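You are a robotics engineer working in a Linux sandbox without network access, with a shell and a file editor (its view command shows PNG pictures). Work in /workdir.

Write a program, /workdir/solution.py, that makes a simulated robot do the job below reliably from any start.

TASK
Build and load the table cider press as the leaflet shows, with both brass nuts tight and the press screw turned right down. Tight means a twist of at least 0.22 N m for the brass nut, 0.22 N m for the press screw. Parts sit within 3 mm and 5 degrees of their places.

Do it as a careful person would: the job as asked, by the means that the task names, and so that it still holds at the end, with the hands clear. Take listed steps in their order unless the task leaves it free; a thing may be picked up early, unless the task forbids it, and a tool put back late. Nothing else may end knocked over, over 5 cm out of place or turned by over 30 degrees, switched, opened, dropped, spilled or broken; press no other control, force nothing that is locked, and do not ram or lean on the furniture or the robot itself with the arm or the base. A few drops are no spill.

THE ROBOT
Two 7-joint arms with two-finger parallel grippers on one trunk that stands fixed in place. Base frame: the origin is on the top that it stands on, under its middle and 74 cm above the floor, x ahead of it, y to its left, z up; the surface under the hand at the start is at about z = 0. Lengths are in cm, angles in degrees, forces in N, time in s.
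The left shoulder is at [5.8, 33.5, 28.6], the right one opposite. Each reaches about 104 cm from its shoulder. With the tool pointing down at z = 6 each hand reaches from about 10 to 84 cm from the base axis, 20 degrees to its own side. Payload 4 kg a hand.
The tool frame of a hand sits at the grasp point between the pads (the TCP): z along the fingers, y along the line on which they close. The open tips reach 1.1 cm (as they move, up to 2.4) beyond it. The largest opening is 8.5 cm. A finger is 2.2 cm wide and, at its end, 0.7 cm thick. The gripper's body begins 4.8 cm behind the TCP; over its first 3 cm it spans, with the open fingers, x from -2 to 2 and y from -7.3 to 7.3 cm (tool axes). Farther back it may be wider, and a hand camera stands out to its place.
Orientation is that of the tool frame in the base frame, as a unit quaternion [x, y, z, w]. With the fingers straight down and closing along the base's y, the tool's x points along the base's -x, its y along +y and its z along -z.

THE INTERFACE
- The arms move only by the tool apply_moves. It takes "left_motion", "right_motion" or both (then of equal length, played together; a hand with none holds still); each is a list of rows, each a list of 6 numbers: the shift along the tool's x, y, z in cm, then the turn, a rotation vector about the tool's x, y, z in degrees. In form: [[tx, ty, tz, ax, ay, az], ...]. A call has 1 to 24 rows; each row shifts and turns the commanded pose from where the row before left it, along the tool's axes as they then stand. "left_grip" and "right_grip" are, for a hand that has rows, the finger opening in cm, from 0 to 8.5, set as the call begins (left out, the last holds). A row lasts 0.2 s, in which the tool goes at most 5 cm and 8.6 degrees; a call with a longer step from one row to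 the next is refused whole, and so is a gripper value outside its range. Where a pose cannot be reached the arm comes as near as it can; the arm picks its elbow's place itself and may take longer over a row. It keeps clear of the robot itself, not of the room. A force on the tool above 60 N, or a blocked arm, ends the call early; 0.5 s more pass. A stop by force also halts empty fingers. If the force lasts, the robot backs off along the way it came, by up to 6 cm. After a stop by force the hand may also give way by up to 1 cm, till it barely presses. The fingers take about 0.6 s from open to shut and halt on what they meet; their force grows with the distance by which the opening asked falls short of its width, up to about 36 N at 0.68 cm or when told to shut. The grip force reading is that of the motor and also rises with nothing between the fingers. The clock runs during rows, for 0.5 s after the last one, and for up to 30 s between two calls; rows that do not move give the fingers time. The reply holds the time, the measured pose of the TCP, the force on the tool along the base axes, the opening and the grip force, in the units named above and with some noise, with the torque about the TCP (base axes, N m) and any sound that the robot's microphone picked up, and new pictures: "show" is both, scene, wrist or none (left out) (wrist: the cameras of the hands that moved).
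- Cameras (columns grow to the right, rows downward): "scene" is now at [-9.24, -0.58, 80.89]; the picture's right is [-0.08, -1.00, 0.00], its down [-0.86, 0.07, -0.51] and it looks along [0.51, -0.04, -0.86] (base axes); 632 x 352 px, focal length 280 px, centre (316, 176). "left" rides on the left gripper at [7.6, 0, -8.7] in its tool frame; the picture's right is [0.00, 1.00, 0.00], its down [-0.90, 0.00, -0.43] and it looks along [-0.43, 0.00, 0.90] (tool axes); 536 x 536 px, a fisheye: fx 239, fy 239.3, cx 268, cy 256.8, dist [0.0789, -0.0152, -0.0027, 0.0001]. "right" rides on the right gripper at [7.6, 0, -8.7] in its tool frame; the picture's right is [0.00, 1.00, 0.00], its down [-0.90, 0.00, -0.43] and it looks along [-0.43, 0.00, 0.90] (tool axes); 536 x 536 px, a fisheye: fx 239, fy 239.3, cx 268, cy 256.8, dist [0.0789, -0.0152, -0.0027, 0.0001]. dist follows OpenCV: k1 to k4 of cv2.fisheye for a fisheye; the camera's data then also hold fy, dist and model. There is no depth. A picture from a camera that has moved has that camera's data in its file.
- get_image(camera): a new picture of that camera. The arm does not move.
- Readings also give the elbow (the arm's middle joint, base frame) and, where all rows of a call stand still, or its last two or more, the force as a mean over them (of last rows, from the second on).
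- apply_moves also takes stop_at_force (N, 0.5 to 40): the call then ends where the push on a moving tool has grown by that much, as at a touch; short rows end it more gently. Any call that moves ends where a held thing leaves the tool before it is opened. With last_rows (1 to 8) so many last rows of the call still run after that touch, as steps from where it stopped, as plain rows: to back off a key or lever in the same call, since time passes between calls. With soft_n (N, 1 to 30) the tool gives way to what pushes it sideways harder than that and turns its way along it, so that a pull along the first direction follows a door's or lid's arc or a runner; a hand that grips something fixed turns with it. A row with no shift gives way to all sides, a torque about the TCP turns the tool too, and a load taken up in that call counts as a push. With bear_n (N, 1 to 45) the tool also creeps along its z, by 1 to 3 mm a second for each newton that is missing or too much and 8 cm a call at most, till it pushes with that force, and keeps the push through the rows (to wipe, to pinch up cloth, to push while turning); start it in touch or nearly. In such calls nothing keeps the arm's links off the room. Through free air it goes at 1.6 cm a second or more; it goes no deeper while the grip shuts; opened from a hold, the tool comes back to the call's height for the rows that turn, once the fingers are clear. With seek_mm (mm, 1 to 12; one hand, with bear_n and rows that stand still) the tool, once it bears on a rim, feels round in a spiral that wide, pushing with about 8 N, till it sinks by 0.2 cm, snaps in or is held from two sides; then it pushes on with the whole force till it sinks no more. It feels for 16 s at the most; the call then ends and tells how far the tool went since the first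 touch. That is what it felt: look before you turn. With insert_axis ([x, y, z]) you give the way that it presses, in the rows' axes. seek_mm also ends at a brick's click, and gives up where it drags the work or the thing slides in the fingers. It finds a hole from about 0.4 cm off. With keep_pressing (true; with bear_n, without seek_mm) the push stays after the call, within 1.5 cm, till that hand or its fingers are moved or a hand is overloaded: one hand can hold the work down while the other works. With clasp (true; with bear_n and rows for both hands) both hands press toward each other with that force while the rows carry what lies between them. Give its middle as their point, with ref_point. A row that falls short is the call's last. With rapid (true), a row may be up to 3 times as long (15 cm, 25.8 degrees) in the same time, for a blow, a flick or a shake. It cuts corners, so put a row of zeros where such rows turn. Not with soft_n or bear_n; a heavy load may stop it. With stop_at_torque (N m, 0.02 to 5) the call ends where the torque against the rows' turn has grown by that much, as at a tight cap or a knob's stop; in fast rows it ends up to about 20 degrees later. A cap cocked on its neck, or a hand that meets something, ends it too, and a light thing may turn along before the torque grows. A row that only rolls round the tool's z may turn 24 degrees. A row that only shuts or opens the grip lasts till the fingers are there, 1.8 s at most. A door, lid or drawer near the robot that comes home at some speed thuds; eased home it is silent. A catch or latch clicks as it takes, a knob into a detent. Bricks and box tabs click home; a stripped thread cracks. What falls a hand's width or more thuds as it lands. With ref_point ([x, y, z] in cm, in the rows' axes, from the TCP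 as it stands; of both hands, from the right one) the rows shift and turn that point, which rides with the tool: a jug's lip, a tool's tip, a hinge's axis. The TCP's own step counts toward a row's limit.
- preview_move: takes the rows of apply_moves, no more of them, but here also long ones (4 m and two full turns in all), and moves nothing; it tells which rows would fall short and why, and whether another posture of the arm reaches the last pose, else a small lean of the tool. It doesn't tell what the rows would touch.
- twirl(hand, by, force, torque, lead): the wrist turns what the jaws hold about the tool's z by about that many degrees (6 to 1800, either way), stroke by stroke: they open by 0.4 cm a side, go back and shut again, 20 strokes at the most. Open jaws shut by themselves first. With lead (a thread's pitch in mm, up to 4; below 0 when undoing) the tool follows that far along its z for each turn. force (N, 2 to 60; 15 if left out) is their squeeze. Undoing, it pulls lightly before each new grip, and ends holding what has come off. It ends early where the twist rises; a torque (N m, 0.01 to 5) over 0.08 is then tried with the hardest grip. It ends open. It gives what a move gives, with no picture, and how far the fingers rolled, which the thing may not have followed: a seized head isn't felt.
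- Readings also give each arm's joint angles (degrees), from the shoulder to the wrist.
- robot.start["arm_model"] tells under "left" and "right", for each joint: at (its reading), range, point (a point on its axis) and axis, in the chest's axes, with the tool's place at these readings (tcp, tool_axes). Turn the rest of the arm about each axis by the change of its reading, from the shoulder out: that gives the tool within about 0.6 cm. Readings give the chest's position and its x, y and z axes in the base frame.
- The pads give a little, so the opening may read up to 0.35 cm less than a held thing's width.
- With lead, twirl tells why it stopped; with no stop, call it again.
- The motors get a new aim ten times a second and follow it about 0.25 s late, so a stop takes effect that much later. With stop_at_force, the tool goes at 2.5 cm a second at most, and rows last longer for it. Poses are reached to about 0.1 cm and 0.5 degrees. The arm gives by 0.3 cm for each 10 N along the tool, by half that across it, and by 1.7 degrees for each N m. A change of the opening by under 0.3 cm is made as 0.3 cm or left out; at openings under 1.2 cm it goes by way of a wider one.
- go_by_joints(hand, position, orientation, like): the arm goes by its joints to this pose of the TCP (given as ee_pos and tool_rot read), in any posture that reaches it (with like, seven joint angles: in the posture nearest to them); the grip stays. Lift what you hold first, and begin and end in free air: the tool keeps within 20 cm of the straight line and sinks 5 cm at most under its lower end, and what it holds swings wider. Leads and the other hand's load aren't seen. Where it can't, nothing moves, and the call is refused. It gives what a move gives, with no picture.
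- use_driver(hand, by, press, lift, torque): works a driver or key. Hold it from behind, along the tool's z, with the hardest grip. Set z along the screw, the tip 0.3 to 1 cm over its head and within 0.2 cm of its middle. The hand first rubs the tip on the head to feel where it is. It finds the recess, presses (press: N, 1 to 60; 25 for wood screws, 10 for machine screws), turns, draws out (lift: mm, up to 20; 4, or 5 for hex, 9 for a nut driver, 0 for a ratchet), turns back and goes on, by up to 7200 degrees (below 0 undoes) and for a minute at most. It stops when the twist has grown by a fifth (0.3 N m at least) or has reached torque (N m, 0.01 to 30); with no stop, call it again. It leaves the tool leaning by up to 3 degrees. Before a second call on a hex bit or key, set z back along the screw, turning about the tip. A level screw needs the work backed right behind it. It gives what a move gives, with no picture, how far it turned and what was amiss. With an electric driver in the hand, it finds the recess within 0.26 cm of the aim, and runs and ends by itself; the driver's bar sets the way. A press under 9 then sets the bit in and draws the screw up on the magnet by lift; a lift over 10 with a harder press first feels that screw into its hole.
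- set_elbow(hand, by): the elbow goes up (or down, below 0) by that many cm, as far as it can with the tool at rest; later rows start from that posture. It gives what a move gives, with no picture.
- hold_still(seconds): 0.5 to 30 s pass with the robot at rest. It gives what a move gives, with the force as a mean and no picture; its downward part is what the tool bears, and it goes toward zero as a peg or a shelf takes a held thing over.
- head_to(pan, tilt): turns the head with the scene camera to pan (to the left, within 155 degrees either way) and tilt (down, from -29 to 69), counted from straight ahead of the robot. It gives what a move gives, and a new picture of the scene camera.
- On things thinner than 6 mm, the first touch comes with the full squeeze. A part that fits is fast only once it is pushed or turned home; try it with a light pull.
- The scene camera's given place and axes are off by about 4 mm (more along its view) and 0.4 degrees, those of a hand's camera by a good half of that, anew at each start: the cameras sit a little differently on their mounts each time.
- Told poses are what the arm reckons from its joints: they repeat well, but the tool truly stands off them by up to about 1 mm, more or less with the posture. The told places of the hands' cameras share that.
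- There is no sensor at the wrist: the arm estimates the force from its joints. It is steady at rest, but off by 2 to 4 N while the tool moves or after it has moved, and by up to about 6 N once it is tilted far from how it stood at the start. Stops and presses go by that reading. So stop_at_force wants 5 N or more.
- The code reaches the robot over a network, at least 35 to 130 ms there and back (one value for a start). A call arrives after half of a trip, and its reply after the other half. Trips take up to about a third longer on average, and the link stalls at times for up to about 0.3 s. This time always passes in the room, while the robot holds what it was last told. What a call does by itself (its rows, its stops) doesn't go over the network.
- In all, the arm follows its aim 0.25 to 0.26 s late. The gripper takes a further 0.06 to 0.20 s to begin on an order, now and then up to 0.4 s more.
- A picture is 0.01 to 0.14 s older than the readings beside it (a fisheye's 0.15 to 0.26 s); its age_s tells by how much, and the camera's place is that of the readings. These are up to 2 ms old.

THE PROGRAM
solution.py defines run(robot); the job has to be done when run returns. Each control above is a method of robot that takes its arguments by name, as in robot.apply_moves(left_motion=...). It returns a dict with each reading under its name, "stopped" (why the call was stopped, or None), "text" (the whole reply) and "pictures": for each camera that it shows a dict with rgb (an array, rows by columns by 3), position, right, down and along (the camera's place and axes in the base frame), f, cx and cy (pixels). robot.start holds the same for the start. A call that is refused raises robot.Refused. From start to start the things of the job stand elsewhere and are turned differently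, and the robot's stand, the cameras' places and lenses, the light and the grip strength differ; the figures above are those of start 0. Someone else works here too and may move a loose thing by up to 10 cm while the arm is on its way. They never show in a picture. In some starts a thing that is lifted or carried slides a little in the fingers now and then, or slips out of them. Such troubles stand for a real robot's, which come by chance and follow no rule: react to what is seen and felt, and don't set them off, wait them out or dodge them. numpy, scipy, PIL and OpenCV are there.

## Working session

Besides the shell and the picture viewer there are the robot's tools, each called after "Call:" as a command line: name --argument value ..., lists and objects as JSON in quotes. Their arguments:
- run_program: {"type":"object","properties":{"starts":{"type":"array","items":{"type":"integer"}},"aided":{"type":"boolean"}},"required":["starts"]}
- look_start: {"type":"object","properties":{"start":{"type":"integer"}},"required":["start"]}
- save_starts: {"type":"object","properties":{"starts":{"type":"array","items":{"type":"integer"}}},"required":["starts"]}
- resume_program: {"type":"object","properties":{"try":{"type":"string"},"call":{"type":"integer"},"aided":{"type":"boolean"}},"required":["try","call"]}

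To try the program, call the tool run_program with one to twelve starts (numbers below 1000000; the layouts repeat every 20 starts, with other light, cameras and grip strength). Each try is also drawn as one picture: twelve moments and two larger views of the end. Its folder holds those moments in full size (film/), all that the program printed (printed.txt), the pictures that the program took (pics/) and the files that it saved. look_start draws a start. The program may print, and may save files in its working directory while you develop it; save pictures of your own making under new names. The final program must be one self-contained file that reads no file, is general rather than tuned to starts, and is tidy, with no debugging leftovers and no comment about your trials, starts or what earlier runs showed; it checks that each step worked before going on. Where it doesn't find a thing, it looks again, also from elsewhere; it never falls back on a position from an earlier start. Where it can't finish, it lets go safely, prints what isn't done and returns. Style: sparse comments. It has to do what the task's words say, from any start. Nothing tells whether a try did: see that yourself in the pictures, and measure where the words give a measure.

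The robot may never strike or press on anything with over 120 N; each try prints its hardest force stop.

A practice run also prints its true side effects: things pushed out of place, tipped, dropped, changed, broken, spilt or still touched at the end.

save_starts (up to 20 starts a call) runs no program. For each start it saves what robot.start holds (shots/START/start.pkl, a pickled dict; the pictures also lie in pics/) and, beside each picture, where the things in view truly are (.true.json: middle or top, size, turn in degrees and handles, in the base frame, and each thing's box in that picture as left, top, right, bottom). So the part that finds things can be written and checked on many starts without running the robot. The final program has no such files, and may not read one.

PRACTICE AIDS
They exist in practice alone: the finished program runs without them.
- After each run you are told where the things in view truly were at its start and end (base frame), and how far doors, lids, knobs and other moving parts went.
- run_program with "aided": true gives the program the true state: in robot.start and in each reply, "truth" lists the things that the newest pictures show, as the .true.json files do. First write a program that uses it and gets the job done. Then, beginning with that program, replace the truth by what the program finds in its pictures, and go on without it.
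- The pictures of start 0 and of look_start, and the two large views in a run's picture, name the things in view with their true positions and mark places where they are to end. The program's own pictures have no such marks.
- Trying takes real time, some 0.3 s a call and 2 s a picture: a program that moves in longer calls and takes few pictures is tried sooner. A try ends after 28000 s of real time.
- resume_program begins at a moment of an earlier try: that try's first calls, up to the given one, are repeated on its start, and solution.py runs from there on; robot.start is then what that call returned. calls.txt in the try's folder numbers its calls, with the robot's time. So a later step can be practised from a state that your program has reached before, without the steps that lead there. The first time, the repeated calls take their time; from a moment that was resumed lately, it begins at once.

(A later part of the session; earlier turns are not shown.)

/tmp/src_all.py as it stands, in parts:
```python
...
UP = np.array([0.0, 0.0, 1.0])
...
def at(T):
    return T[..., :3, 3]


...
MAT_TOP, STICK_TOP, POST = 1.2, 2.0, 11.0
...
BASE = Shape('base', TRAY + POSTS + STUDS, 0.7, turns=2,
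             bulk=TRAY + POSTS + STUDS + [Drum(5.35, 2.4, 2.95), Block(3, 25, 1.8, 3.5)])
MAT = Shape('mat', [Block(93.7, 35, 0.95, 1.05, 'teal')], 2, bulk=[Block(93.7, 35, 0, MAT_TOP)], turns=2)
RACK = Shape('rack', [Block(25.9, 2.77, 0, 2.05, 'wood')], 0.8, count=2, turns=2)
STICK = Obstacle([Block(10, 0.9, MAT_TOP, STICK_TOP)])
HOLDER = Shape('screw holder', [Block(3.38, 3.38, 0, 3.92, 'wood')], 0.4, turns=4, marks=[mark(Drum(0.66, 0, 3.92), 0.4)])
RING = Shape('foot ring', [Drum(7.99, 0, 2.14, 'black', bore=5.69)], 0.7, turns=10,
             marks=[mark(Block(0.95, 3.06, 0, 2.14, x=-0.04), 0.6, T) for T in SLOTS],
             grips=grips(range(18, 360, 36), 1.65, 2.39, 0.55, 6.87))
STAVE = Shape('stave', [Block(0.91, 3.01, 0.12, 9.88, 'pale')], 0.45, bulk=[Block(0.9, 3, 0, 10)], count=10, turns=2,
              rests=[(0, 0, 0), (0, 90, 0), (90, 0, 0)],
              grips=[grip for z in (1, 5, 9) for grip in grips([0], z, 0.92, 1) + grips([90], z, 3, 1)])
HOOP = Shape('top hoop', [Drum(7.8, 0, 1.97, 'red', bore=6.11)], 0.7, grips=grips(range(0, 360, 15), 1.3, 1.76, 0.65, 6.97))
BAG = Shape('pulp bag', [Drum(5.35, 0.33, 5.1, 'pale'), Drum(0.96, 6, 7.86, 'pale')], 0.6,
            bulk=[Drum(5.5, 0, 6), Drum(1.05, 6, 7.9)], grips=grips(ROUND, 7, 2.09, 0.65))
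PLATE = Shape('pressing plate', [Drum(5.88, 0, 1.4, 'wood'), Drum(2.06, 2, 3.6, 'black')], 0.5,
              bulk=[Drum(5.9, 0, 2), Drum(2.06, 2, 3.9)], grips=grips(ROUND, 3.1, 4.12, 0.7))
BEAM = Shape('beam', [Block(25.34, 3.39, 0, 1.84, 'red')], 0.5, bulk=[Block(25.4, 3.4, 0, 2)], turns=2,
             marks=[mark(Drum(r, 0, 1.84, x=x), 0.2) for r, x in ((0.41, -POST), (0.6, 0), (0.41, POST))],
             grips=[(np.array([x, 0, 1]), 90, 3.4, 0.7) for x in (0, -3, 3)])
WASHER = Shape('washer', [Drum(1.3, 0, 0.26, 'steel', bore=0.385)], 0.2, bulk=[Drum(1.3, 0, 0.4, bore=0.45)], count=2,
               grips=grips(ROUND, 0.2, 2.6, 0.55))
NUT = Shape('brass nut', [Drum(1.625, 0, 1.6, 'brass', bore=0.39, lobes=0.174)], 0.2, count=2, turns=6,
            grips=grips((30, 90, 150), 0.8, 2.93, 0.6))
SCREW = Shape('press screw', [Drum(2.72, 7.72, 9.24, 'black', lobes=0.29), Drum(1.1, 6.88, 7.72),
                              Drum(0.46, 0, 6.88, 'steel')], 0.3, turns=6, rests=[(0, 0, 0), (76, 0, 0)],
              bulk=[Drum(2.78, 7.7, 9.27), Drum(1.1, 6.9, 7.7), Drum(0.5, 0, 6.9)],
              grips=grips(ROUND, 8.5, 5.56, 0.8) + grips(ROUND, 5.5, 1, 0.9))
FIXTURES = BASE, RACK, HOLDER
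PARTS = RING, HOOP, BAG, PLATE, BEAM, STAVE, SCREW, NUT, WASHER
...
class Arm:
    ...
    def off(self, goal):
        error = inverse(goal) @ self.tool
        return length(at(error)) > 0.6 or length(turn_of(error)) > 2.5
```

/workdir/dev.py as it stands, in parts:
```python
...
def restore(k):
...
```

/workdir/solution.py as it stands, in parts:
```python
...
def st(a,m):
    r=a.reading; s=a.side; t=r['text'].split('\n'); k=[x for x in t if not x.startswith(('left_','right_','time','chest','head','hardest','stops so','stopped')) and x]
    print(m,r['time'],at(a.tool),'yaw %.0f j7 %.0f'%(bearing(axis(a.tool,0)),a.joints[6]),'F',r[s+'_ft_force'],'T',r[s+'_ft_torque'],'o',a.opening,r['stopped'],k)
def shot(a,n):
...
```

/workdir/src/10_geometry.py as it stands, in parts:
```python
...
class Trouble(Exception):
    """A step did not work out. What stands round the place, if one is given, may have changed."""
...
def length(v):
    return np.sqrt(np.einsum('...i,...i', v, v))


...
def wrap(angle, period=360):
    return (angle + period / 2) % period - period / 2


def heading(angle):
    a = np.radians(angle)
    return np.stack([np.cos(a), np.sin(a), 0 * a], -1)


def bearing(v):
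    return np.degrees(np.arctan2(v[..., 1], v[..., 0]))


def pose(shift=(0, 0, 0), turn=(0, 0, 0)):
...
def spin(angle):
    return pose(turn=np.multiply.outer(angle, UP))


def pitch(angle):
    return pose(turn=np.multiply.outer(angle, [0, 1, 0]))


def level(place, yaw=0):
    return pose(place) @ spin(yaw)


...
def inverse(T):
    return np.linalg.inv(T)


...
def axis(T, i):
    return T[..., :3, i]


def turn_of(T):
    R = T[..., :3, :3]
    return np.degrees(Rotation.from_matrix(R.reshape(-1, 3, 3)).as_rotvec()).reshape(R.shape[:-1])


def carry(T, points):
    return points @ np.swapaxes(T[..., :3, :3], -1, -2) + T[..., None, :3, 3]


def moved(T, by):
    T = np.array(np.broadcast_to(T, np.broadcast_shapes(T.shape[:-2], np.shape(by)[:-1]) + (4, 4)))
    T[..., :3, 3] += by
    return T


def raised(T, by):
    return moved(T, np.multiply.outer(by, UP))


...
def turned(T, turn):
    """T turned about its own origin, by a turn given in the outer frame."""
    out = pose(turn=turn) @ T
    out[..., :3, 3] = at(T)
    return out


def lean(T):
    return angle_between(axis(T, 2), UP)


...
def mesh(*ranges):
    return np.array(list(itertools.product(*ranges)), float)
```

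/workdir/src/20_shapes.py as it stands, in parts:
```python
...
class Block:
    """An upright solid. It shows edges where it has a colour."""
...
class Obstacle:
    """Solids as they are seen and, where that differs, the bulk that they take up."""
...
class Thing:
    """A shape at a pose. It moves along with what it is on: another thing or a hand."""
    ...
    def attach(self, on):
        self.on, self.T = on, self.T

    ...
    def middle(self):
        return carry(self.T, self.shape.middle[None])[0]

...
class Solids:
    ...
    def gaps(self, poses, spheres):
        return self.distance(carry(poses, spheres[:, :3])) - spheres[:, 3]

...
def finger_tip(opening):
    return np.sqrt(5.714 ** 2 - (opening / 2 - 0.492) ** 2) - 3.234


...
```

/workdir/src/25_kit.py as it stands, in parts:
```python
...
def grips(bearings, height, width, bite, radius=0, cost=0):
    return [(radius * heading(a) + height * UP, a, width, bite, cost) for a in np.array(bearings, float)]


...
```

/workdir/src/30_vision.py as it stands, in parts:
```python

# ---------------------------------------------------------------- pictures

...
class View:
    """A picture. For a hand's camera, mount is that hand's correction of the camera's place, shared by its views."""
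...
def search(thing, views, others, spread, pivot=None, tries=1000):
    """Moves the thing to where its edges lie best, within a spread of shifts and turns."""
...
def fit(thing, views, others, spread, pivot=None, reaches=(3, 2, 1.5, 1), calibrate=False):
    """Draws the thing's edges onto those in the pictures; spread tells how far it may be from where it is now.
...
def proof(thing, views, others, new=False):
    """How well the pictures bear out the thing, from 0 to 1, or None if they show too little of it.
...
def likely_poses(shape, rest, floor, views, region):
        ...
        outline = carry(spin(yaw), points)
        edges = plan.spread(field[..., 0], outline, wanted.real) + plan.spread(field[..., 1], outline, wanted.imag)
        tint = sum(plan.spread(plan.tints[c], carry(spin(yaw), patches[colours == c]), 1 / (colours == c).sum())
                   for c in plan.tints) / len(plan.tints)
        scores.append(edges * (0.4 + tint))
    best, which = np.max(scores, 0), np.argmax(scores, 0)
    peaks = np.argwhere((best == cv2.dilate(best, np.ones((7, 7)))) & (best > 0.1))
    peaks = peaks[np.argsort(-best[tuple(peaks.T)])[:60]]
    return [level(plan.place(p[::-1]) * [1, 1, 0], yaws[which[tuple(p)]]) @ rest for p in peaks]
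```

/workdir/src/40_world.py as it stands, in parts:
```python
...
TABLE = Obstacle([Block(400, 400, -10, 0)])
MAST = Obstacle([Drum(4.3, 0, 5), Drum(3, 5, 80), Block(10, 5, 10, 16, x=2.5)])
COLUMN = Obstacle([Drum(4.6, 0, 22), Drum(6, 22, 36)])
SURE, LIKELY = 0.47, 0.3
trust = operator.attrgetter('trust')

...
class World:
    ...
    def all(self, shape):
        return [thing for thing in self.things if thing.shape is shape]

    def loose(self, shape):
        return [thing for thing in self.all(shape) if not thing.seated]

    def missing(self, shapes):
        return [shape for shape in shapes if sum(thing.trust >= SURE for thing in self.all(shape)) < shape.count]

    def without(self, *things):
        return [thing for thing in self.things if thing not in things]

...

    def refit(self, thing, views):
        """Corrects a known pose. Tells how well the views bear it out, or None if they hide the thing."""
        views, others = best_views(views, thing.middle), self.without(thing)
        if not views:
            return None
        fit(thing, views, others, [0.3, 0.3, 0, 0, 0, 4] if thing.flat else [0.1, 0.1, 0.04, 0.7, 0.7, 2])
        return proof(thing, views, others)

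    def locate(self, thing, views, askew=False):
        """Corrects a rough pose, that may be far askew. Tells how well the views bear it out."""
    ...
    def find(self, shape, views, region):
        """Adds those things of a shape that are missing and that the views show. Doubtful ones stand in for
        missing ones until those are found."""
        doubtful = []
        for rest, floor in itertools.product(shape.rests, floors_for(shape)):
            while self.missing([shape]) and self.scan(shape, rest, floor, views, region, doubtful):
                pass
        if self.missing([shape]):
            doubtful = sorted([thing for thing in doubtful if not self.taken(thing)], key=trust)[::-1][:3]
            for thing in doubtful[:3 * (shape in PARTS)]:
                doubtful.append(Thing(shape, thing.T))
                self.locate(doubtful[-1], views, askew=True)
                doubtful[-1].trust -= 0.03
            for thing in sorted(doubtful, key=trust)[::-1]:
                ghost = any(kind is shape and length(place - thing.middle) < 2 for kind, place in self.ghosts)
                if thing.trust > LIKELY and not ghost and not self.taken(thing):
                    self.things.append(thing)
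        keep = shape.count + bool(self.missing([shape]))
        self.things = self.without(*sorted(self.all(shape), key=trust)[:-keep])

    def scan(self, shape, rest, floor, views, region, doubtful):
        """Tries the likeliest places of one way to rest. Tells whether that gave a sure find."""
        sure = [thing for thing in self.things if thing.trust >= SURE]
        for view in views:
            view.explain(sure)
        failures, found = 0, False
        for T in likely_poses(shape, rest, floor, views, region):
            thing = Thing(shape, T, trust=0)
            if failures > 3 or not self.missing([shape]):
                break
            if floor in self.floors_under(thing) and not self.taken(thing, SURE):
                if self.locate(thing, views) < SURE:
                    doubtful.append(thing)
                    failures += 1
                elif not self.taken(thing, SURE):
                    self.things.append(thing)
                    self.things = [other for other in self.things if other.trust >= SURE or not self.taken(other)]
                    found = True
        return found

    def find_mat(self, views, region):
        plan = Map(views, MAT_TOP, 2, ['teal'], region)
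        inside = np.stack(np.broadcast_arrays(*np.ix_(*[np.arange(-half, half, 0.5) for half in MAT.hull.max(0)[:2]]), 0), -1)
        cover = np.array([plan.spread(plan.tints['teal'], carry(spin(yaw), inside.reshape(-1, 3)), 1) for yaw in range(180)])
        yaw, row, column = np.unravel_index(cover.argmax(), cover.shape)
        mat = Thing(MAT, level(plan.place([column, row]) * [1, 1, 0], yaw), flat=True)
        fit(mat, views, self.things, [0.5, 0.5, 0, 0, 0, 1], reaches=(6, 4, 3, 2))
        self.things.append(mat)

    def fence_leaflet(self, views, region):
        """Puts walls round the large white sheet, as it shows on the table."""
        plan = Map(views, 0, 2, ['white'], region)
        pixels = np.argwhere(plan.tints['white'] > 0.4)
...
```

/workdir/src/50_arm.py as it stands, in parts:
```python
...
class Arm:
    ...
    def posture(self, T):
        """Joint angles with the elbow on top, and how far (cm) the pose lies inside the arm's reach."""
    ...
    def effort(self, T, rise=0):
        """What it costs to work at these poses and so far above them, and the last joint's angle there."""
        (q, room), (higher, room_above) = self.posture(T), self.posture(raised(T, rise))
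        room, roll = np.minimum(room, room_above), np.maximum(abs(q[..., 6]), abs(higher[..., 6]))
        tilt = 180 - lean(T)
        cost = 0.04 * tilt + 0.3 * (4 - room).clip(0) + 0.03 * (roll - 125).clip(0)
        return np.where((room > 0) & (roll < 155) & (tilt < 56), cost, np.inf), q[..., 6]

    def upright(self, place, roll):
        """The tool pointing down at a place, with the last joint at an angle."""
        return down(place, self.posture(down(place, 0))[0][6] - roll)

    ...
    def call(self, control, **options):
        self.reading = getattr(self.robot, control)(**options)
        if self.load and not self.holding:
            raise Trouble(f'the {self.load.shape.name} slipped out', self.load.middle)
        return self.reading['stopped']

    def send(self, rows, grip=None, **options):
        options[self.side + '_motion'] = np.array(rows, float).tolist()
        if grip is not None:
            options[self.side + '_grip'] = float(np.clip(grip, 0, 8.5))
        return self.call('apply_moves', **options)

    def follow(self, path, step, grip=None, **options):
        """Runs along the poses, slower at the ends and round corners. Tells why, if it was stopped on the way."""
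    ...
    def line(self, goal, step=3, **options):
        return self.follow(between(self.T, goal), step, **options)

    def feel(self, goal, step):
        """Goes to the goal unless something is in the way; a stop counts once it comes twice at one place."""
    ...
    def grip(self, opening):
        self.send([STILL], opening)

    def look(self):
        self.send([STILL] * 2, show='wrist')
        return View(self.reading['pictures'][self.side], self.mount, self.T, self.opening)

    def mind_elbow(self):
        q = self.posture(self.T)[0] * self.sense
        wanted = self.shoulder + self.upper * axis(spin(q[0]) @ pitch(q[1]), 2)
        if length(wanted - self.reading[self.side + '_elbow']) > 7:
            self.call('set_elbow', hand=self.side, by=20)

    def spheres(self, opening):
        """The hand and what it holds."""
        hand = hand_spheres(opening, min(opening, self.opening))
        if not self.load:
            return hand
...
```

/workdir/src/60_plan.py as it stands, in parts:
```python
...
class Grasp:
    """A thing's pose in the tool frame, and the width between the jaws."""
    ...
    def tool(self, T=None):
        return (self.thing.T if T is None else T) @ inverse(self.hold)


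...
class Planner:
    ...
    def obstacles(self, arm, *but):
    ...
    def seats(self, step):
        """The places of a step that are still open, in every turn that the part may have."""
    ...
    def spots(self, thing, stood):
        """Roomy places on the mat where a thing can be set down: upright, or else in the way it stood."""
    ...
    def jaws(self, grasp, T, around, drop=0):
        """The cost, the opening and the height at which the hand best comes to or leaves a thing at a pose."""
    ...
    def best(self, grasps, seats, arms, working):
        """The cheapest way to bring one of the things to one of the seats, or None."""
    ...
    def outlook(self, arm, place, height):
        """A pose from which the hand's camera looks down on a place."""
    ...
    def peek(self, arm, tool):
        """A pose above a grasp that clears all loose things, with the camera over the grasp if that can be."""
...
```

```bash
cd /workdir && python3 - <<'EOF'
def sub(f,a,b,n=1):
    s=open(f).read(); assert s.count(a)>=1,(f,a); open(f,'w').write(s.replace(a,b) if n==0 else s.replace(a,b,n))
w='src/40_world.py'
sub(w,'''if not thing.seated]
''','''if not thing.on]

    def seated(self, shape):
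        return [thing for thing in self.all(shape) if isinstance(thing.on, Thing)]
''')
sub(w,"SURE, LIKELY = 0.47, 0.3\n","WORKSPACE = np.array([48, -2]), 58\nSURE, LIKELY = 0.47, 0.3\n")
sub(w,'''    def refit(self, thing, views):''','''    def refit(self, thing, views, reaches=(3, 2, 1.5, 1)):''')
sub(w,"[0.1, 0.1, 0.04, 0.7, 0.7, 2])","[0.1, 0.1, 0.04, 0.7, 0.7, 2],\n            reaches=reaches)")
sub(w,'''        keep = shape.count + bool(self.missing([shape]))
        self.things = self.without(*sorted(self.all(shape), key=trust)[:-keep])
''','''        keep = shape.count + bool(self.missing([shape]))
        self.things = self.without(*sorted(self.all(shape), key=trust)[:-keep])
        if shape is WASHER:
            self.add_stick()

    def add_stick(self):
        for a, b in itertools.combinations([w.middle for w in self.loose(WASHER) if w.middle[2] > STICK_TOP], 2):
            if abs(length(b - a) - 6) < 1 and not self.all(STICK):
                self.things.append(Thing(STICK, level((a + b) / 2 * FLAT, bearing(b - a))))

    def review(self, views, region):
        """Brings what stands in a region up to date."""
        gone = []
        for thing in [thing for shape in FIXTURES + PARTS for thing in self.loose(shape)]:
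            if (abs(thing.middle[:2] - region[0]) < region[1]).all():
                score = self.refit(thing, views)
                if score is not None and score < min(LIKELY, 0.7 * thing.trust):
                    gone.append(thing)
        base, = self.all(BASE)
        self.things = self.without(*gone)
        if base in gone:
            self.follow_base(base, views, region)
        for shape in self.missing(FIXTURES[1:] + PARTS):
            if shape in PARTS or any(thing.shape is shape for thing in gone):
                self.find(shape, views, region)

    def follow_base(self, base, views, region):
        """Finds the base where it has gone to, with all that is built on it."""
        alone = World([])
        alone.things += self.all(MAT)
        alone.find(BASE, views, region)
        for found in sorted(alone.all(BASE), key=trust)[-1:]:
            base.T = found.T @ spin(180 * (axis(found.T, 0) @ axis(base.T, 0) < 0))
        self.things.append(base)
''')
sub(w,'''        self.things.append(mat)
''','''        self.things = self.without(*self.all(MAT)) + [mat]
''')
sub(w,'''        mat = Thing(MAT, level(plan.place([column, row]) * [1, 1, 0], yaw), flat=True)
        fit(mat, views, self.things,''','''        mat = Thing(MAT, level(plan.place([column, row]) * [1, 1, 0], yaw), flat=True)
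        fit(mat, views, self.without(*self.all(MAT)),''')
EOF
sed -i 's/\* \[1, 1, 0\]/* FLAT/g' src/30_vision.py src/40_world.py
cat > src/70_job.py <<'EOF'


# ---------------------------------------------------------------- the job

CLOSE = (6, 4, 3, 2, 1.5, 1)


class Job:
    def __init__(self, robot):
        self.robot, self.arms = robot, [Arm(robot, side) for side in ('right', 'left')]
        self.world = World([arm.shoulder for arm in self.arms])
        self.planner = Planner(self.world, self.arms)
        self.arm, self.stood, self.unsure, self.tight = self.arms[1], None, [], []

    def build(self):
        self.insist(self.survey)
        for step in STEPS:
            while self.planner.seats(step):
                self.insist(self.bring, step)
            for thing in self.world.seated(step.shape) * (step.shape in THREADS):
                self.insist(self.tighten, thing)

    def insist(self, action, *what):
        for tries_left in range(9, -1, -1):
            try:
                self.recover()
                return action(*what)
            except (Trouble, self.robot.Refused) as trouble:
                if not tries_left:
                    raise
                print('Trying again:', trouble)
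                if getattr(trouble, 'place', None) is not None:
                    self.unsure.append(trouble.place)

    def recover(self):
        """Frees the hand and looks at the places where something went wrong."""
        arm = self.arm
        if arm.load and not arm.holding:
            self.world.things.remove(arm.load)
            arm.load = None
        if arm.load:
            held = Grasp(arm.load, arm.load.local, arm.width)
            plan = self.planner.best([held], self.planner.spots(arm.load, self.stood), [arm], arm)
            if not plan:
                raise Trouble(f'no room to set the {arm.load.shape.name} down')
            self.place(plan.seat)
        while self.unsure:
            place = self.unsure[0] * FLAT
            views = self.look_over(place + 9 * heading(np.arange(4) * 90 + self.arm.roll), 31)
            self.world.review(views, (place[:2], 22))
            self.unsure = [other for other in self.unsure if length(other * FLAT - place) > 8]

    def finish(self):
        arm = self.arm
        try:
            self.unsure = []
            self.insist(self.use, None)
        except (Trouble, self.robot.Refused):
            arm.load = None
            arm.feel(moved(arm.T, -UP * (at(arm.T)[2] - 3)), 0.3)
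            arm.grip(arm.opening + 2)
            arm.line(raised(arm.T, 15))
        for step in STEPS:
            parts = self.world.seated(step.shape)
            if len(parts) < step.shape.count:
                print(f'Not done: {step.shape.name}, {len(parts)} of {step.shape.count} in place')
            elif step.shape in THREADS and any(part not in self.tight for part in parts):
                print(f'Not done: {step.shape.name} not tight')

    # ------------------------------------------------------------ getting about

    def use(self, arm):
        for other in sorted(self.arms, key=lambda other: other is not self.arm):
            if other is not arm and other.off(other.park) > 5:
                self.arm = other
                self.travel(other.park)
        self.arm = arm or self.arm

    def travel(self, goal, opening=None):
        arm = self.arm
        path = self.planner.route(arm, goal, max(opening or 0, arm.opening))
        if arm.follow(path, 3.3 if arm.load else 4.5, opening):
            raise Trouble('the hand met something on its way', at(arm.T))
        arm.mind_elbow()
        if arm.off(goal) > 0.8 and (arm.line(goal, 2) or arm.off(goal) > 0.8):
            self.planner.failed.append(goal)
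            raise Trouble('the hand falls short of a pose')

    def look_from(self, goal, opening=None):
        self.travel(goal, opening)
        return self.arm.look()

    def look_over(self, places, height):
        views, arms = [], sorted(self.arms, key=lambda arm: arm is not self.arm)
        costs = np.array([[self.planner.outlook(arm, place, height)[1] for arm in arms] for place in places]) + [0, 1]
        for i, arm in enumerate(arms):
            own = list(places[(costs.argmin(1) == i) & np.isfinite(costs[:, i])])
            while own:
                self.use(arm)
                own.sort(key=lambda place: -length(place - at(arm.T)))
                views.append(self.look_from(self.planner.outlook(arm, own.pop(), height)[0]))
        return views

    # ------------------------------------------------------------ finding things

    def survey(self):
        world = self.world
        world.things = [thing for thing in world.things if thing.shape in (TABLE, MAST, COLUMN)]
        first = [View(picture) for picture in self.robot.start['pictures'].values()]
        if self.arm.reading is self.robot.start:
            world.find(BASE, first, WORKSPACE)
        if not world.all(BASE):
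            world.find(BASE, self.look_over(mesh((30, 48, 66), (-24, 0, 24), [0]), 40), WORKSPACE)
        if not world.all(BASE):
            raise Trouble('the press base is not to be seen')
        *others, base = sorted(world.all(BASE), key=trust)
        world.things = world.without(*others)
        views = [view for arm in self.arms for view in self.calibrate(arm, base)]
        world.find_mat(views + first, WORKSPACE)
        places = np.vstack([mesh((-38, -21, 21, 38), (-9, 9), [0]), mesh((-10, 10), [21], [0])])
        views += self.look_over(carry(world.all(MAT)[0].T, places), 38)
        world.find_mat(views, WORKSPACE)
        world.fence_leaflet(views, WORKSPACE)
        for shape in RING, HOOP, BAG, PLATE, BEAM, RACK, STAVE, HOLDER, NUT, WASHER, SCREW:
            world.find(shape, views, WORKSPACE)
        self.planner.unseen = []

    def calibrate(self, arm, base):
        """Views of the base from three sides tell how the hand's camera sits on its mount."""
        self.use(arm)
        rolls = np.array([120, 0, -120]) * (1 if arm.roll > 0 else -1)
        views = [self.look_from(arm.upright(at(base.T) * FLAT + 30 * UP, roll) @ pose((-2, 0, 0))) for roll in rolls]
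        search(base, views, [], [1.2, 1.2, 0, 0, 0, 4], tries=300)
        fit(base, views, [], [1, 1, 0, 0, 0, 3], reaches=(5, 5, 4, 3, 2, 1.5, 1), calibrate=True)
        base.trust = proof(base, views, []) or 0
        if base.trust < SURE:
            raise Trouble('the press base is not where it seemed to be')
        return views

    def seek(self, shape):
        """Looks for missing parts over all of the mat and round it, from other places each time."""
        shift = np.random.default_rng(round(self.arm.reading['time'])).uniform(-6, 6, 3) * FLAT
        places = mesh(range(-45, 46, 18), (-18, 0, 18), [0]) + shift
        self.world.review(self.look_over(carry(self.world.all(MAT)[0].T, places), 30), WORKSPACE)
        if not self.world.loose(shape):
            raise Trouble(f'a {shape.name} is not to be found')

    def confirm(self, thing, views):
        """Makes sure of the pose of a thing that is to be taken, and of what stands close to it."""
        world, place = self.world, thing.middle
        score = world.refit(thing, views, CLOSE) or 0
        if score < SURE or thing.trust < SURE or not thing.flat:
            other = Thing(thing.shape, thing.T, trust=0)
            world.things.remove(thing)
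            if world.locate(other, views, askew=True) > score + 0.03:
                thing.T, thing.flat, score = other.T, other.flat, other.trust
            world.things.append(thing)
        if score < LIKELY:
            world.things.remove(thing)
            raise Trouble(f'the {thing.shape.name} is not where it was', place)
        thing.trust = max(thing.trust, score)
        for other in [other for shape in (STAVE, BAG, SCREW) for other in world.loose(shape) if other is not thing]:
            if other.trust >= SURE and length(other.middle - place) < 14:
                score = world.refit(other, views)
                if score is not None and score < 0.15:
                    world.things.remove(other)
                    raise Trouble(f'a {other.shape.name} has moved', other.middle)

    # ------------------------------------------------------------ moving parts

    def bring(self, step):
        for _ in range(3):
            if not self.world.loose(step.shape):
                self.seek(step.shape)
            plan = self.planner.fetch(step, self.world.loose(step.shape), self.arms, self.arm)
            if not plan:
                self.seek(step.shape)
                raise Trouble(f'no way to take the {step.shape.name}')
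            seat = self.pick(step, plan)
            self.place(seat)
            if seat.on:
                return
        raise Trouble(f'the {step.shape.name} cannot be held in a way that fits')

    def pick(self, step, plan):
        """Takes the part, and tells which seat the grasp is meant for."""
        arm, thing, planner, views = plan.arm, plan.grasp.thing, self.planner, []
        self.use(arm)
        above = planner.peek(arm, plan.grasp.tool())
        if above is not None:
            views.append(self.look_from(above))
            self.confirm(thing, views)
            plan = planner.fetch(step, [thing], [arm], arm)
            if not plan:
                raise Trouble(f'the {thing.shape.name} is hard to get at', thing.middle)
        grasp = plan.grasp
        opening = planner.jaws(grasp, thing.T, planner.obstacles(arm, thing))[1]
        views.append(self.look_from(raised(grasp.tool(), HOVER), opening))
        self.confirm(thing, views)
        goal = grasp.tool()
        planner.failed.append(goal)
        if np.isinf(planner.jaws(grasp, raised(thing.T, 0.1), planner.obstacles(arm, thing))[0]):
            raise Trouble(f'no room for the fingers at the {thing.shape.name}')
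        if arm.feel(raised(goal, 1.2), 0.5):
            arm.feel(goal, 0.3)
        if arm.off(goal) > 0.35:
            raise Trouble(f'the fingers do not get down to the {thing.shape.name}', thing.middle)
        error = inverse(arm.T) @ goal
        arm.grip(0)
        if abs(arm.opening - grasp.width) > 0.45:
            arm.grip(opening)
            self.world.ghosts += [(thing.shape, thing.middle)] * (thing.trust < SURE)
            self.world.things.remove(thing)
            raise Trouble(f'the jaws miss the {thing.shape.name}', thing.middle)
        planner.failed.pop()
        self.stood, arm.load, arm.width = thing.T, thing, grasp.width
        thing.on, thing.trust, thing.flat = arm, 1, False
        thing.local = pose(at(error) * [1, 0, 1], turn_of(error) * [0, 1, 0]) @ grasp.hold
        arm.line(raised(arm.T, 4.5), 1.5)
        return plan.seat

    def sight(self, seat):
        """Finds, in one picture, how the part sits in the fingers and where its seat is."""
        arm, world = self.arm, self.world
        view, load = arm.look(), arm.load
        others, pivot = world.without(load), arm.T @ pose((finger_tip(arm.width) - 0.8) * UP)
        spread = [0.2, 0.05, 0.04, 1.5, 4, 1]
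        fit(load, [view], others, spread, pivot, CLOSE[1:])
        score = proof(load, [view], others) or 0
        for slide in ([0.1, 0.05, 1.2, 1, 3, 1], [0.8, 0.05, 1.2, 4, 15, 2]) * bool(score < SURE):
            slid = Thing(load.shape, load.T)
            search(slid, [view], others, slide, pivot)
            fit(slid, [view], others, spread, pivot)
            better = proof(slid, [view], others) or 0
            if better > score + 0.08:
                load.T, score = slid.T, better
        if seat.on:
            before, others = seat.on.T, world.without(seat.on)
            fit(seat.on, [view], others, [0.15, 0.15, 0, 0, 0, 1], reaches=CLOSE[1:])
            found = proof(seat.on, [view], others)
            if found is not None and found < 0.2:
                seat.on.T = before
                raise Trouble('the press is not where it was', seat.middle)

    def place(self, seat):
        arm, thing = self.arm, self.arm.load

        def goal(rise):
            return raised(seat.T @ inverse(thing.local), rise)

        def height():
            return (thing.middle - seat.middle)[2]

        self.travel(goal(seat.above))
        for attempt in range(4):
            self.sight(seat)
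            held = Grasp(thing, thing.local, arm.width)
            cost, opening, drop = self.planner.jaws(held, seat.T, self.planner.obstacles(arm), seat.drop)
            if np.isinf(cost + arm.effort(goal(0))[0]):
                raise Trouble(f'the {thing.shape.name} has shifted in the fingers')
            if attempt == 0:
                arm.line(goal(height()), 2)
                if arm.feel(goal(seat.entry + 1), 0.5):
                    self.sight(seat)
            for rise in seat.entry + np.array([0.6, 0.3]):
                if height() > rise + 0.1:
                    arm.feel(goal(rise), 0.3)
            arm.feel(goal(drop or -0.15), 0.25)
            if attempt and seat.entry and height() > drop + 0.3:
                arm.send([STILL] * 4, bear_n=8, seek_mm=5, insert_axis=(-arm.T[2, :3]).tolist())
                arm.feel(raised(arm.T, (drop or -0.15) - height()), 0.25)
            if height() < drop + 0.3 or not seat.entry or attempt and height() < 0.6 * seat.entry:
                return self.release(seat, opening)
            if height() > seat.entry - 0.3:
                thing.T = raised(thing.T, seat.entry - height())
            arm.line(raised(arm.T, seat.entry + 0.9 - height()), 1)
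        raise Trouble(f'the {thing.shape.name} does not go in', seat.middle)

    def release(self, seat, opening):
        """Lets go, and checks that the part has stayed at its seat."""
        arm, thing, world = self.arm, self.arm.load, self.world
        arm.load = None
        thing.attach(seat.on)
        thing.T, thing.flat = seat.T, True
        arm.grip(opening)
        arm.line(raised(arm.T, HOVER), 2)
        views, others = [arm.look()], world.without(thing)
        for second in False, True:
            if second:
                views += self.look_over(thing.middle * FLAT + 7 * heading(np.array([45, 225])), at(seat.T)[2] + 24)
            seen = Thing(thing.shape, seat.T)
            fit(seen, views, others, [0.15, 0.15, 0.15 if second else 0.02, 1.5, 1.5, 3], seat.T, CLOSE[1:])
            miss = inverse(seat.T) @ seen.T
            if (proof(seen, views, others) or 0) > LIKELY and length(at(miss)) < 0.25 and lean(miss) < 4:
                thing.T = seen.T if thing.shape is STAVE else turned(moved(seat.T, (seen.middle - seat.middle) * FLAT),
                                                                     turn_of(seen.T @ inverse(seat.T)) * UP)
                return
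        world.things.remove(thing)
        thing.attach(None)
        if world.locate(thing, views, askew=True) > LIKELY:
            world.things.append(thing)
        raise Trouble(f'the {thing.shape.name} is not in its place', None if thing in world.things else seat.middle)

    # ------------------------------------------------------------ threads

    def tighten(self, thing):
        lead, least = THREADS[thing.shape]
        point, _, width, bite, _ = thing.shape.grips[0]

        def over(arm, roll, rise):
            return arm.upright(at(thing.T) + (point[2] + finger_tip(width) - bite + rise) * UP, roll)

        def measure(rolls):
            views = [self.look_from(over(arm, roll, 4), width + 1.8) for roll in rolls]
            others = self.world.without(thing)
            search(thing, views, others, [0.1, 0.1, 1, 0, 0, 30], thing.T, 400)
            fit(thing, views, others, [0.1, 0.1, 0.2, 0.3, 0.3, 10], thing.T)
            if (proof(thing, views, others) or 0) < LIKELY:
                raise Trouble(f'the {thing.shape.name} is not to be seen', thing.middle)

        arm = min(self.arms, key=lambda arm: arm.effort(over(arm, 0, 0), HOVER)[0] + (arm is not self.arm))
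        self.use(arm)
        measure((70, -110))
        start, goal = at(thing.T)[2], over(arm, -120, 0)
        goal = turned(goal, UP * wrap(bearing(axis(thing.T, 0)) - bearing(axis(goal, 0)), 60))
        arm.line(raised(goal, 2.5), 2)
        if not (arm.feel(raised(goal, 1), 0.4) and arm.feel(goal, 0.25)):
            raise Trouble(f'the fingers do not get down to the {thing.shape.name}')
        try:
            for stroke in range(2):
                arm.grip(0)
                arm.send([STILL] * 4, bear_n=6)
                arm.send([[0, 0, 0, 0, 0, 12]] * 20, bear_n=6)
                arm.grip(width + 1.8)
                arm.send([[0, 0, 0, 0, 0, -24]] * 10)
                goal = raised(goal, -lead / 15)
                arm.line(goal, 0.3)
            for _ in range(8):
                arm.call('twirl', hand=arm.side, by=720, lead=lead, torque=TORQUE)
                if arm.reading['stopped'] or 'rolled: 720' not in arm.reading['text']:
                    break
        finally:
            arm.grip(width + 1.8)
            arm.line(raised(arm.T, 4), 2)
        measure((90, -90))
        if start - at(thing.T)[2] < least:
            raise Trouble(f'the {thing.shape.name} has not gone down')
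        self.tight.append(thing)


def run(robot):
    job = Job(robot)
    try:
        job.build()
    except (Trouble, robot.Refused) as trouble:
        print('Stopping:', trouble)
    job.finish()
EOF
cat > mock.py <<'EOF'
# ideal robot on a surveyed world: tests planner and job logic
from dev import *
import sys,dev
class Mock:
    class Refused(Exception): pass
    def __init__(s,start):
        s.start=start; s.r=dict(start); s.t=0; s.job=None; s.calls=0; s.worst=(9,None)
    def apply_moves(s,**k):
        side='left' if 'left_motion' in k else 'right'; a=[x for x in s.job.arms if x.side==side][0]; T=a.T; r=dict(s.r); s.calls+=1
        rows=np.array(k[side+'_motion']); assert 1<=len(rows)<=24; roll=a.roll
        for row in rows:
            assert length(row[:3])<=5 and (length(row[3:])<=8.6 or (abs(row[:5]).max()==0 and abs(row[5])<=24)),row
            T=T@pose(row[:3],row[3:]); s.t+=max(.2,length(row[:3])/2.5 if 'stop_at_force' in k else 0)
            q,room=a.posture(T); roll+=wrap(q[6]-roll)
            if room<-1 or abs(roll)>175: print('   REACH',side,at(T),room,roll)
        s.t+=.6
        r[side+'_ee_pos']=at(T); r[side+'_tool_rot']=Rotation.from_matrix(T[:3,:3]).as_quat(); q[6]=roll; r[side+'_joint angles']=q
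        qq=q*a.sense; r[side+'_elbow']=a.shoulder+a.upper*axis(spin(qq[0])@pitch(qq[1]),2)
        if side+'_grip' in k: r[side+'_opening']=k[side+'_grip'] or s.width; s.t+=.5*(len(rows)==1)
        r['stopped']=None; r['time']=s.t; r['text']=''; s.r=r; return r
    def twirl(s,**k): return s.r
    def set_elbow(s,**k): return s.r
def test(k,verbose):
    W,V,S,T,C=restore(k); W.add_stick(); rb=Mock(S['start']); job=Job(rb); rb.job=job; job.world=job.planner.world=W; job.planner.unseen=[]
    for t in W.things:
        if t.trust<SURE and t.shape is not STAVE: t.trust=.5
    Arm.look=lambda s:s.send([STILL]*2); job.survey=lambda:None; job.confirm=lambda *a:None; job.sight=lambda seat:job.arm.look()
    def release(seat,opening):
        a=job.arm; t=a.load; a.load=None; t.attach(seat.on); t.T=seat.T; t.flat=True; a.grip(opening); a.line(raised(a.T,HOVER),2); a.look()
    job.release=release; job.tighten=lambda t:job.tight.append(t)
    def seek(shape): raise Trouble('seek '+shape.name)
    job.seek=seek; W.review=lambda *a:None
    f=job.planner.fetch; log=[]
    def fetch(step,things,arms,w):
        t=time.time(); p=f(step,things,arms,w); t=time.time()-t
        if p:
            rb.width=p.grasp.width
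            if len(arms)==2:
                m=f"{step.shape.name[-5:]} {p.arm.side[0]} c{p.cost:.1f} w{p.grasp.width} tilt {180-lean(p.grasp.tool()):.0f}>{180-lean(p.grasp.tool(p.seat.T)):.0f} {'' if p.seat.on else 'SPOT'} t{t:.1f}"
                if verbose or p.cost>11 or not p.seat.on or t>4: print('  ',m,p.grasp.thing.middle.round())
        return p
    job.planner.fetch=fetch
    ro=job.planner.route
    def route(arm,goal,op):
        p=ro(arm,goal,op); g=job.planner.obstacles(arm).gaps(p,arm.spheres(op)).min(-1)
        if g.min()<min(g[0],g[-1],1)-.3: print('   route gap',round(g.min(),2),round(g[0],2),round(g[-1],2),at(p[0]).round(),at(goal).round())
        return p
    job.planner.route=route
    t0=time.time(); print(k)
    try: job.build()
    except Trouble as e: print('STOP',e)
    job.finish(); print('   sim',round(rb.t),'cpu',round(time.time()-t0),'calls',rb.calls)
if __name__=='__main__':
    for k in sys.argv[1:]: test(int(k),len(sys.argv)==2)
EOF
export OMP_NUM_THREADS=1; timeout 500 python3 mock.py 20 2>&1 | tail -50
```

```text
20
    ring r c2.7 w2.39 tilt 0>0  t0.7 [ 57. -28.   2.]
   stave r c0.8 w3 tilt 0>0  t0.1 [21. 12.  6.]
   stave r c0.8 w3 tilt 0>0  t0.1 [23. 16.  6.]
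   stave r c4.0 w0.92 tilt 0>0  t0.1 [24. 22.  6.]
   stave r c4.4 w0.92 tilt 0>0  t0.1 [19. 15.  6.]
   stave r c4.7 w0.92 tilt 0>0  t0.1 [43. 24.  6.]
   stave r c4.9 w0.92 tilt 0>0  t0.0 [21. 34.  6.]
   stave r c5.0 w0.92 tilt 12>12  t0.0 [13. 10.  6.]
   stave l c6.3 w0.92 tilt 0>0  t0.1 [29. 36.  6.]
   stave l c6.7 w0.92 tilt 24>24  t0.0 [13. 20.  6.]
   stave l c7.8 w0.92 tilt 24>24  t0.0 [ 9. 23.  6.]
    hoop r c3.1 w1.76 tilt 0>0  t1.2 [ 82. -28.   2.]
   p bag r c0.4 w2.09 tilt 0>0  t0.1 [ 68. -13.   5.]
   plate r c0.0 w4.12 tilt 0>0  t0.0 [ 68. -44.   3.]
   beam r c4.5 w3.4 tilt 0>0  t0.1 [55.  4.  2.]
   asher r c3.1 w2.6 tilt 0>0  t3.9 [21. 29.  2.]
   asher r c2.9 w2.6 tilt 0>0  t1.0 [25. 34.  2.]
   s nut r c1.2 w2.93 tilt 0>0  t0.1 [28. 24.  2.]
   s nut r c2.8 w2.93 tilt 0>0  t0.2 [31. 14.  2.]
   screw r c0.0 w5.56 tilt 0>0  t0.0 [39. 16.  6.]
   sim 689 cpu 17 calls 390
```

```bash
cd /workdir && export OMP_NUM_THREADS=1; (timeout 560 python3 mock.py 21 22 23 24 25 26 27 28 > /tmp/m1.txt 2>&1 & timeout 560 python3 mock.py 29 30 31 32 33 34 35 > /tmp/m2.txt 2>&1; wait); cat /tmp/m1.txt /tmp/m2.txt | cut -c1-160 | head -150
```

```text
21
   sim 692 cpu 12 calls 391
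22
   sim 681 cpu 16 calls 388
23
   sim 695 cpu 15 calls 392
24
   stave l c7.8 w3 tilt 36>54 SPOT t0.2 [15. -6.  0.]
   sim 738 cpu 16 calls 415
25
   REACH right [ 50.4  -33.1   27.31] 10.083995434530053 -175.8435607295433
   stave l c8.7 w0.92 tilt 36>54 SPOT t0.1 [ 8. -1.  1.]
   route gap -0.75 1.06 2.97 [12.  2.  7.] [ 59. -29.  15.]
   sim 721 cpu 17 calls 410
26
   sim 694 cpu 15 calls 392
27
   stave r c13.6 w3 tilt 24>24 SPOT t0.4 [ 18. -12.   0.]
   stave r c10.9 w3 tilt 12>12 SPOT t0.2 [ 63. -30.   2.]
   stave r c10.9 w3 tilt 12>12 SPOT t0.2 [ 63. -30.   2.]
Trying again: the stave cannot be held in a way that fits
   stave r c10.9 w3 tilt 12>12 SPOT t0.2 [ 63. -30.   2.]
   stave r c10.9 w3 tilt 12>12 SPOT t0.2 [ 63. -30.   2.]
   stave r c10.9 w3 tilt 12>12 SPOT t0.2 [ 63. -30.   2.]
Trying again: the stave cannot be held in a way that fits
   stave r c10.9 w3 tilt 12>12 SPOT t0.2 [ 63. -30.   2.]
   stave r c10.9 w3 tilt 12>12 SPOT t0.2 [ 63. -30.   2.]
   stave r c10.9 w3 tilt 12>12 SPOT t0.2 [ 63. -30.   2.]
Trying again: the stave cannot be held in a way that fits
   stave r c10.9 w3 tilt 12>12 SPOT t0.2 [ 63. -30.   2.]
   stave r c10.9 w3 tilt 12>12 SPOT t0.2 [ 63. -30.   2.]
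   stave r c10.9 w3 tilt 12>12 SPOT t0.2 [ 63. -30.   2.]
Trying again: the stave cannot be held in a way that fits
   stave r c10.9 w3 tilt 12>12 SPOT t0.2 [ 63. -30.   2.]
   stave r c10.9 w3 tilt 12>12 SPOT t0.2 [ 63. -30.   2.]
   stave r c10.9 w3 tilt 12>12 SPOT t0.2 [ 63. -30.   2.]
Trying again: the stave cannot be held in a way that fits
   stave r c10.9 w3 tilt 12>12 SPOT t0.2 [ 63. -30.   2.]
   stave r c10.9 w3 tilt 12>12 SPOT t0.2 [ 63. -30.   2.]
   stave r c10.9 w3 tilt 12>12 SPOT t0.2 [ 63. -30.   2.]
Trying again: the stave cannot be held in a way that fits
   stave r c10.9 w3 tilt 12>12 SPOT t0.2 [ 63. -30.   2.]
   stave r c10.9 w3 tilt 12>12 SPOT t0.2 [ 63. -30.   2.]
   stave r c10.9 w3 tilt 12>12 SPOT t0.2 [ 63. -30.   2.]
Trying again: the stave cannot be held in a way that fits
   stave r c10.9 w3 tilt 12>12 SPOT t0.2 [ 63. -30.   2.]
   stave r c10.9 w3 tilt 12>12 SPOT t0.2 [ 63. -30.   2.]
   stave r c10.9 w3 tilt 12>12 SPOT t0.2 [ 63. -30.   2.]
Trying again: the stave cannot be held in a way that fits
   stave r c10.9 w3 tilt 12>12 SPOT t0.2 [ 63. -30.   2.]
   stave r c10.9 w3 tilt 12>12 SPOT t0.2 [ 63. -30.   2.]
   stave r c10.9 w3 tilt 12>12 SPOT t0.2 [ 63. -30.   2.]
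Trying again: the stave cannot be held in a way that fits
   stave r c10.9 w3 tilt 12>12 SPOT t0.2 [ 63. -30.   2.]
   stave r c10.9 w3 tilt 12>12 SPOT t0.2 [ 63. -30.   2.]
   stave r c10.9 w3 tilt 12>12 SPOT t0.2 [ 63. -30.   2.]
STOP the stave cannot be held in a way that fits
Not done: stave, 9 of 10 in place
Not done: top hoop, 0 of 1 in place
Not done: pulp bag, 0 of 1 in place
Not done: pressing plate, 0 of 1 in place
Not done: beam, 0 of 1 in place
Not done: washer, 0 of 2 in place
Not done: brass nut, 0 of 2 in place
Not done: press screw, 0 of 1 in place
   sim 1090 cpu 17 calls 769
28
   sim 692 cpu 15 calls 390
29
   stave r c12.3 w3 tilt 45>46  t0.1 [14. 38.  0.]
   route gap -0.54 0.86 1.87 [15. 37.  7.] [ 44. -17.  21.]
Trying again: seek stave
Trying again: seek stave
Trying again: seek stave
Trying again: seek stave
Trying again: seek stave
Trying again: seek stave
Trying again: seek stave
Trying again: seek stave
Trying again: seek stave
STOP seek stave
Not done: stave, 9 of 10 in place
Not done: top hoop, 0 of 1 in place
Not done: pulp bag, 0 of 1 in place
Not done: pressing plate, 0 of 1 in place
Not done: beam, 0 of 1 in place
Not done: washer, 0 of 2 in place
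Not done: brass nut, 0 of 2 in place
Not done: press screw, 0 of 1 in place
   sim 360 cpu 6 calls 198
30
   stave r c4.8 w3 tilt 12>12 SPOT t0.4 [18. 33.  6.]
   sim 737 cpu 17 calls 413
31
   screw r c12.2 w5.56 tilt 17>17 SPOT t0.4 [34. 16.  3.]
   sim 719 cpu 14 calls 410
32
   sim 696 cpu 17 calls 392
33
   screw r c12.4 w1 tilt 3>3 SPOT t0.2 [34. 12.  4.]
   screw r c9.9 w5.56 tilt 12>12 SPOT t0.0 [ 71. -14.   4.]
   sim 757 cpu 16 calls 431
34
   stave r c4.7 w3 tilt 24>24 SPOT t0.2 [ 5. 15.  6.]
   sim 711 cpu 16 calls 408
35
   sim 687 cpu 15 calls 389
```

```bash
cd /workdir && cat > debug.py <<'EOF'


# ======== dev only
import pickle, time, os, traceback
np.set_printoptions(precision=2, suppress=True, linewidth=220)
NAMES = {s.name: s for s in FIXTURES + PARTS + (MAT,)}
OBST = dict(table=TABLE, mast=MAST, column=COLUMN, stick=STICK)
class Dev: n = 0; t = 0; job = None; truth = None; pics = 0
def log(*a):
    with open('log.txt', 'a') as f: print(f'[{Dev.n} {Dev.t:.0f}]', *[round(float(x), 2) if isinstance(x, (float, np.floating)) else x for x in a], file=f)
def state(job):
    W = job.world; L = []
    for t in W.things:
        n = t.shape.name if isinstance(t.shape, Shape) else ([k for k, v in OBST.items() if v is t.shape] or [t.shape.bulk])[0]
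        L.append((n, t.local, t.flat, t.trust, None if not t.on else t.on.side if isinstance(t.on, Arm) else W.things.index(t.on) if t.on in W.things else None))
    return dict(things=L, mounts=[a.mount.copy() for a in job.arms], arm=job.arm.side, width=job.arm.width, stood=job.stood, tight=[W.things.index(t) for t in job.tight])
def unstate(job, S):
    W = job.world; W.things = []
    for n, T, fl, tr, on in S['things']:
        if isinstance(n, str): sh = NAMES.get(n) or OBST[n]
        else: sh = Obstacle([Block(.1, .1, -1, 0)]); sh.bulk = n
        W.things.append(Thing(sh, T, fl, tr))
    A = {a.side: a for a in job.arms}
    for t, row in zip(W.things, S['things']):
        if isinstance(row[4], str): t.on = A[row[4]]; t.on.load = t; t.on.width = S['width']
        elif row[4] is not None: t.on = W.things[row[4]]
    for a, m in zip(job.arms, S['mounts']): a.mount[:] = m
    job.arm = A[S['arm']]; job.stood = S['stood']; job.tight = [W.things[i] for i in S['tight']]; job.planner.unseen = []
def true_near(thing):
    tr = Dev.truth
    if not tr: return ''
    if isinstance(tr, dict): tr = tr.get('things') or [t for v in tr.values() for t in (v['things'] if isinstance(v, dict) else v)]
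    c = [t for t in tr if thing.shape.name.split()[-1] in t['name']]
    if not c: return ''
    t = min(c, key=lambda t: length(thing.middle - t['centre']))
    return f"err {(thing.middle - t['centre']).round(2)} lean {float(lean(thing.T)):.1f}/{t.get('tilt')}"
class Spy:
    def __init__(s, r): s.r = r; s.start = r.start; s.Refused = r.Refused
    def __getattr__(s, name):
        def f(**k):
            out = getattr(s.r, name)(**k); Dev.n += 1; Dev.t = out.get('time', Dev.t)
            side = k.get('hand') or ('left' if 'left_motion' in k else 'right')
            if out.get('pictures'): Dev.truth = out.get('truth'); Dev.pics += 1
            extra = [x for x in out['text'].split('\n') if x and not x.startswith(('left_', 'right_', 'time', 'chest', 'head', 'hardest', 'stops so', 'stopped')) and 'joints allow' not in x and 'picture' not in x and 'age_s' not in x]
            if out['stopped'] or extra or name != 'apply_moves' or 'bear_n' in k:
                log('   call', name, {a: b for a, b in k.items() if 'motion' not in a and a not in ('hand', 'insert_axis')}, np.array(out[side + '_ee_pos']), 'F', out[side + '_ft_force'], 'T', out[side + '_ft_torque'], 'o', out[side + '_opening'], 'j7', out[side + '_joint angles'][6], (out['stopped'] or '')[:(70 if name == 'apply_moves' else 300)], [e[:200] for e in extra])
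            return out
        return f
def wrap_method(cls, name, before=None, after=None):
    old = getattr(cls, name)
    def new(self, *a, **k):
        b = before(self, *a, **k) if before else None
        r = old(self, *a, **k)
        if after: after(self, r, b, *a, **k)
        return r
    setattr(cls, name, new)
_proof = proof
def proof(thing, views, others, new=False):
    r = _proof(thing, views, others, new); Dev.proofs.append((thing.shape.name[-5:], None if r is None else round(float(r), 2))); return r
Dev.proofs = []
def clear(*a, **k): Dev.proofs = []
def checkpoint(job, *a):
    pickle.dump(state(job), open(f'state{Dev.n}.pkl', 'wb'))
def vec(T): return np.r_[at(T), turn_of(T)]
wrap_method(Job, 'bring', lambda j, step: (checkpoint(j), log('BRING', step.shape.name)))
wrap_method(Job, 'tighten', lambda j, t: (checkpoint(j), clear(), log('TIGHTEN', t.shape.name, vec(t.T))), lambda j, r, b, t: log('tight', vec(t.T), Dev.proofs))
wrap_method(Job, 'survey', None, lambda j, r, b: log('SURVEY', [a.mount for a in j.arms], 'missing', [s.name for s in j.world.missing(FIXTURES + PARTS)], *[f'\n      {t.shape.name} {t.middle.round(1)} {t.trust:.2f} {"" if t.flat else round(float(lean(t.T)))}' for t in j.world.things if isinstance(t.shape, Shape)]))
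wrap_method(World, 'review', None, lambda w, r, b, views, region: log('REVIEW', region, 'missing', [s.name for s in w.missing(FIXTURES + PARTS)], *[f'{t.shape.name} {t.middle.round(1)} {t.trust:.2f} {"" if t.flat else round(float(lean(t.T)))};' for t in w.things if isinstance(t.shape, Shape) and not t.on and t.shape in PARTS]))
wrap_method(Planner, 'fetch', None, lambda p, r, b, *a: log(' plan', *([] if not r else [r.arm.side, r.cost, r.grasp.thing.middle, 'w', r.grasp.width, 'tilt', 180 - lean(r.grasp.tool()), 180 - lean(r.grasp.tool(r.seat.T)), 'to', r.seat.middle, '' if r.seat.on else 'SPOT'])))
wrap_method(Job, 'confirm', lambda j, t, v: (clear(), t.middle)[1], lambda j, r, b, t, v: log(' confirm', t.middle - b, Dev.proofs, true_near(t)))
wrap_method(Job, 'pick', None, lambda j, r, b, *a: (log(' picked', j.arm.opening), checkpoint(j)))
wrap_method(Job, 'sight', lambda j, s: (clear(), j.arm.load.local, s.T)[1:], lambda j, r, b, s: log(' sight hold', vec(j.arm.load.local @ inverse(b[0]))[3:], at(j.arm.load.local) - at(b[0]), 'seat', at(s.T) - at(b[1]), Dev.proofs, true_near(j.arm.load)))
wrap_method(Job, 'release', lambda j, s, o: (clear(), log(' release at', j.arm.load.middle - s.middle, 'F', j.arm.reading[j.arm.side + '_ft_force']), j.arm.load)[2], lambda j, r, b, s, o: log(' seated', b.middle - s.middle, Dev.proofs, true_near(b)))
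_print = print
def print(*a, **k):
    if 'file' in k: return _print(*a, **k)
    log('PRINT', *a, Dev.proofs[-6:]); _print(*a)
def run(robot):
    job = Dev.job = Job(Spy(robot)); t0 = time.time()
    if RESUME:
        unstate(job, pickle.load(open(RESUME, 'rb'))); job.survey = lambda: None; Dev.n = int(RESUME.split('state')[-1][:-4])
    try:
        if 'experiment' in globals(): return experiment(job)
        job.build()
    except (Trouble, robot.Refused) as trouble:
        print('Stopping:', trouble)
    except Exception:
        print(traceback.format_exc()); return
    job.finish(); checkpoint(job); log('END real', time.time() - t0, 'pics', Dev.pics)
EOF
cat > build.sh <<'EOF'
#!/bin/sh
# ./build.sh            final program
# ./build.sh dev [state.pkl] [extra.py]
cd /workdir && cat src/*.py > solution.py
if [ "$1" = dev ]; then echo "RESUME = '$2'" >> solution.py; cat debug.py $3 >> solution.py; fi
python3 -m py_compile solution.py
EOF
./build.sh dev
```

```text
(no output)
```

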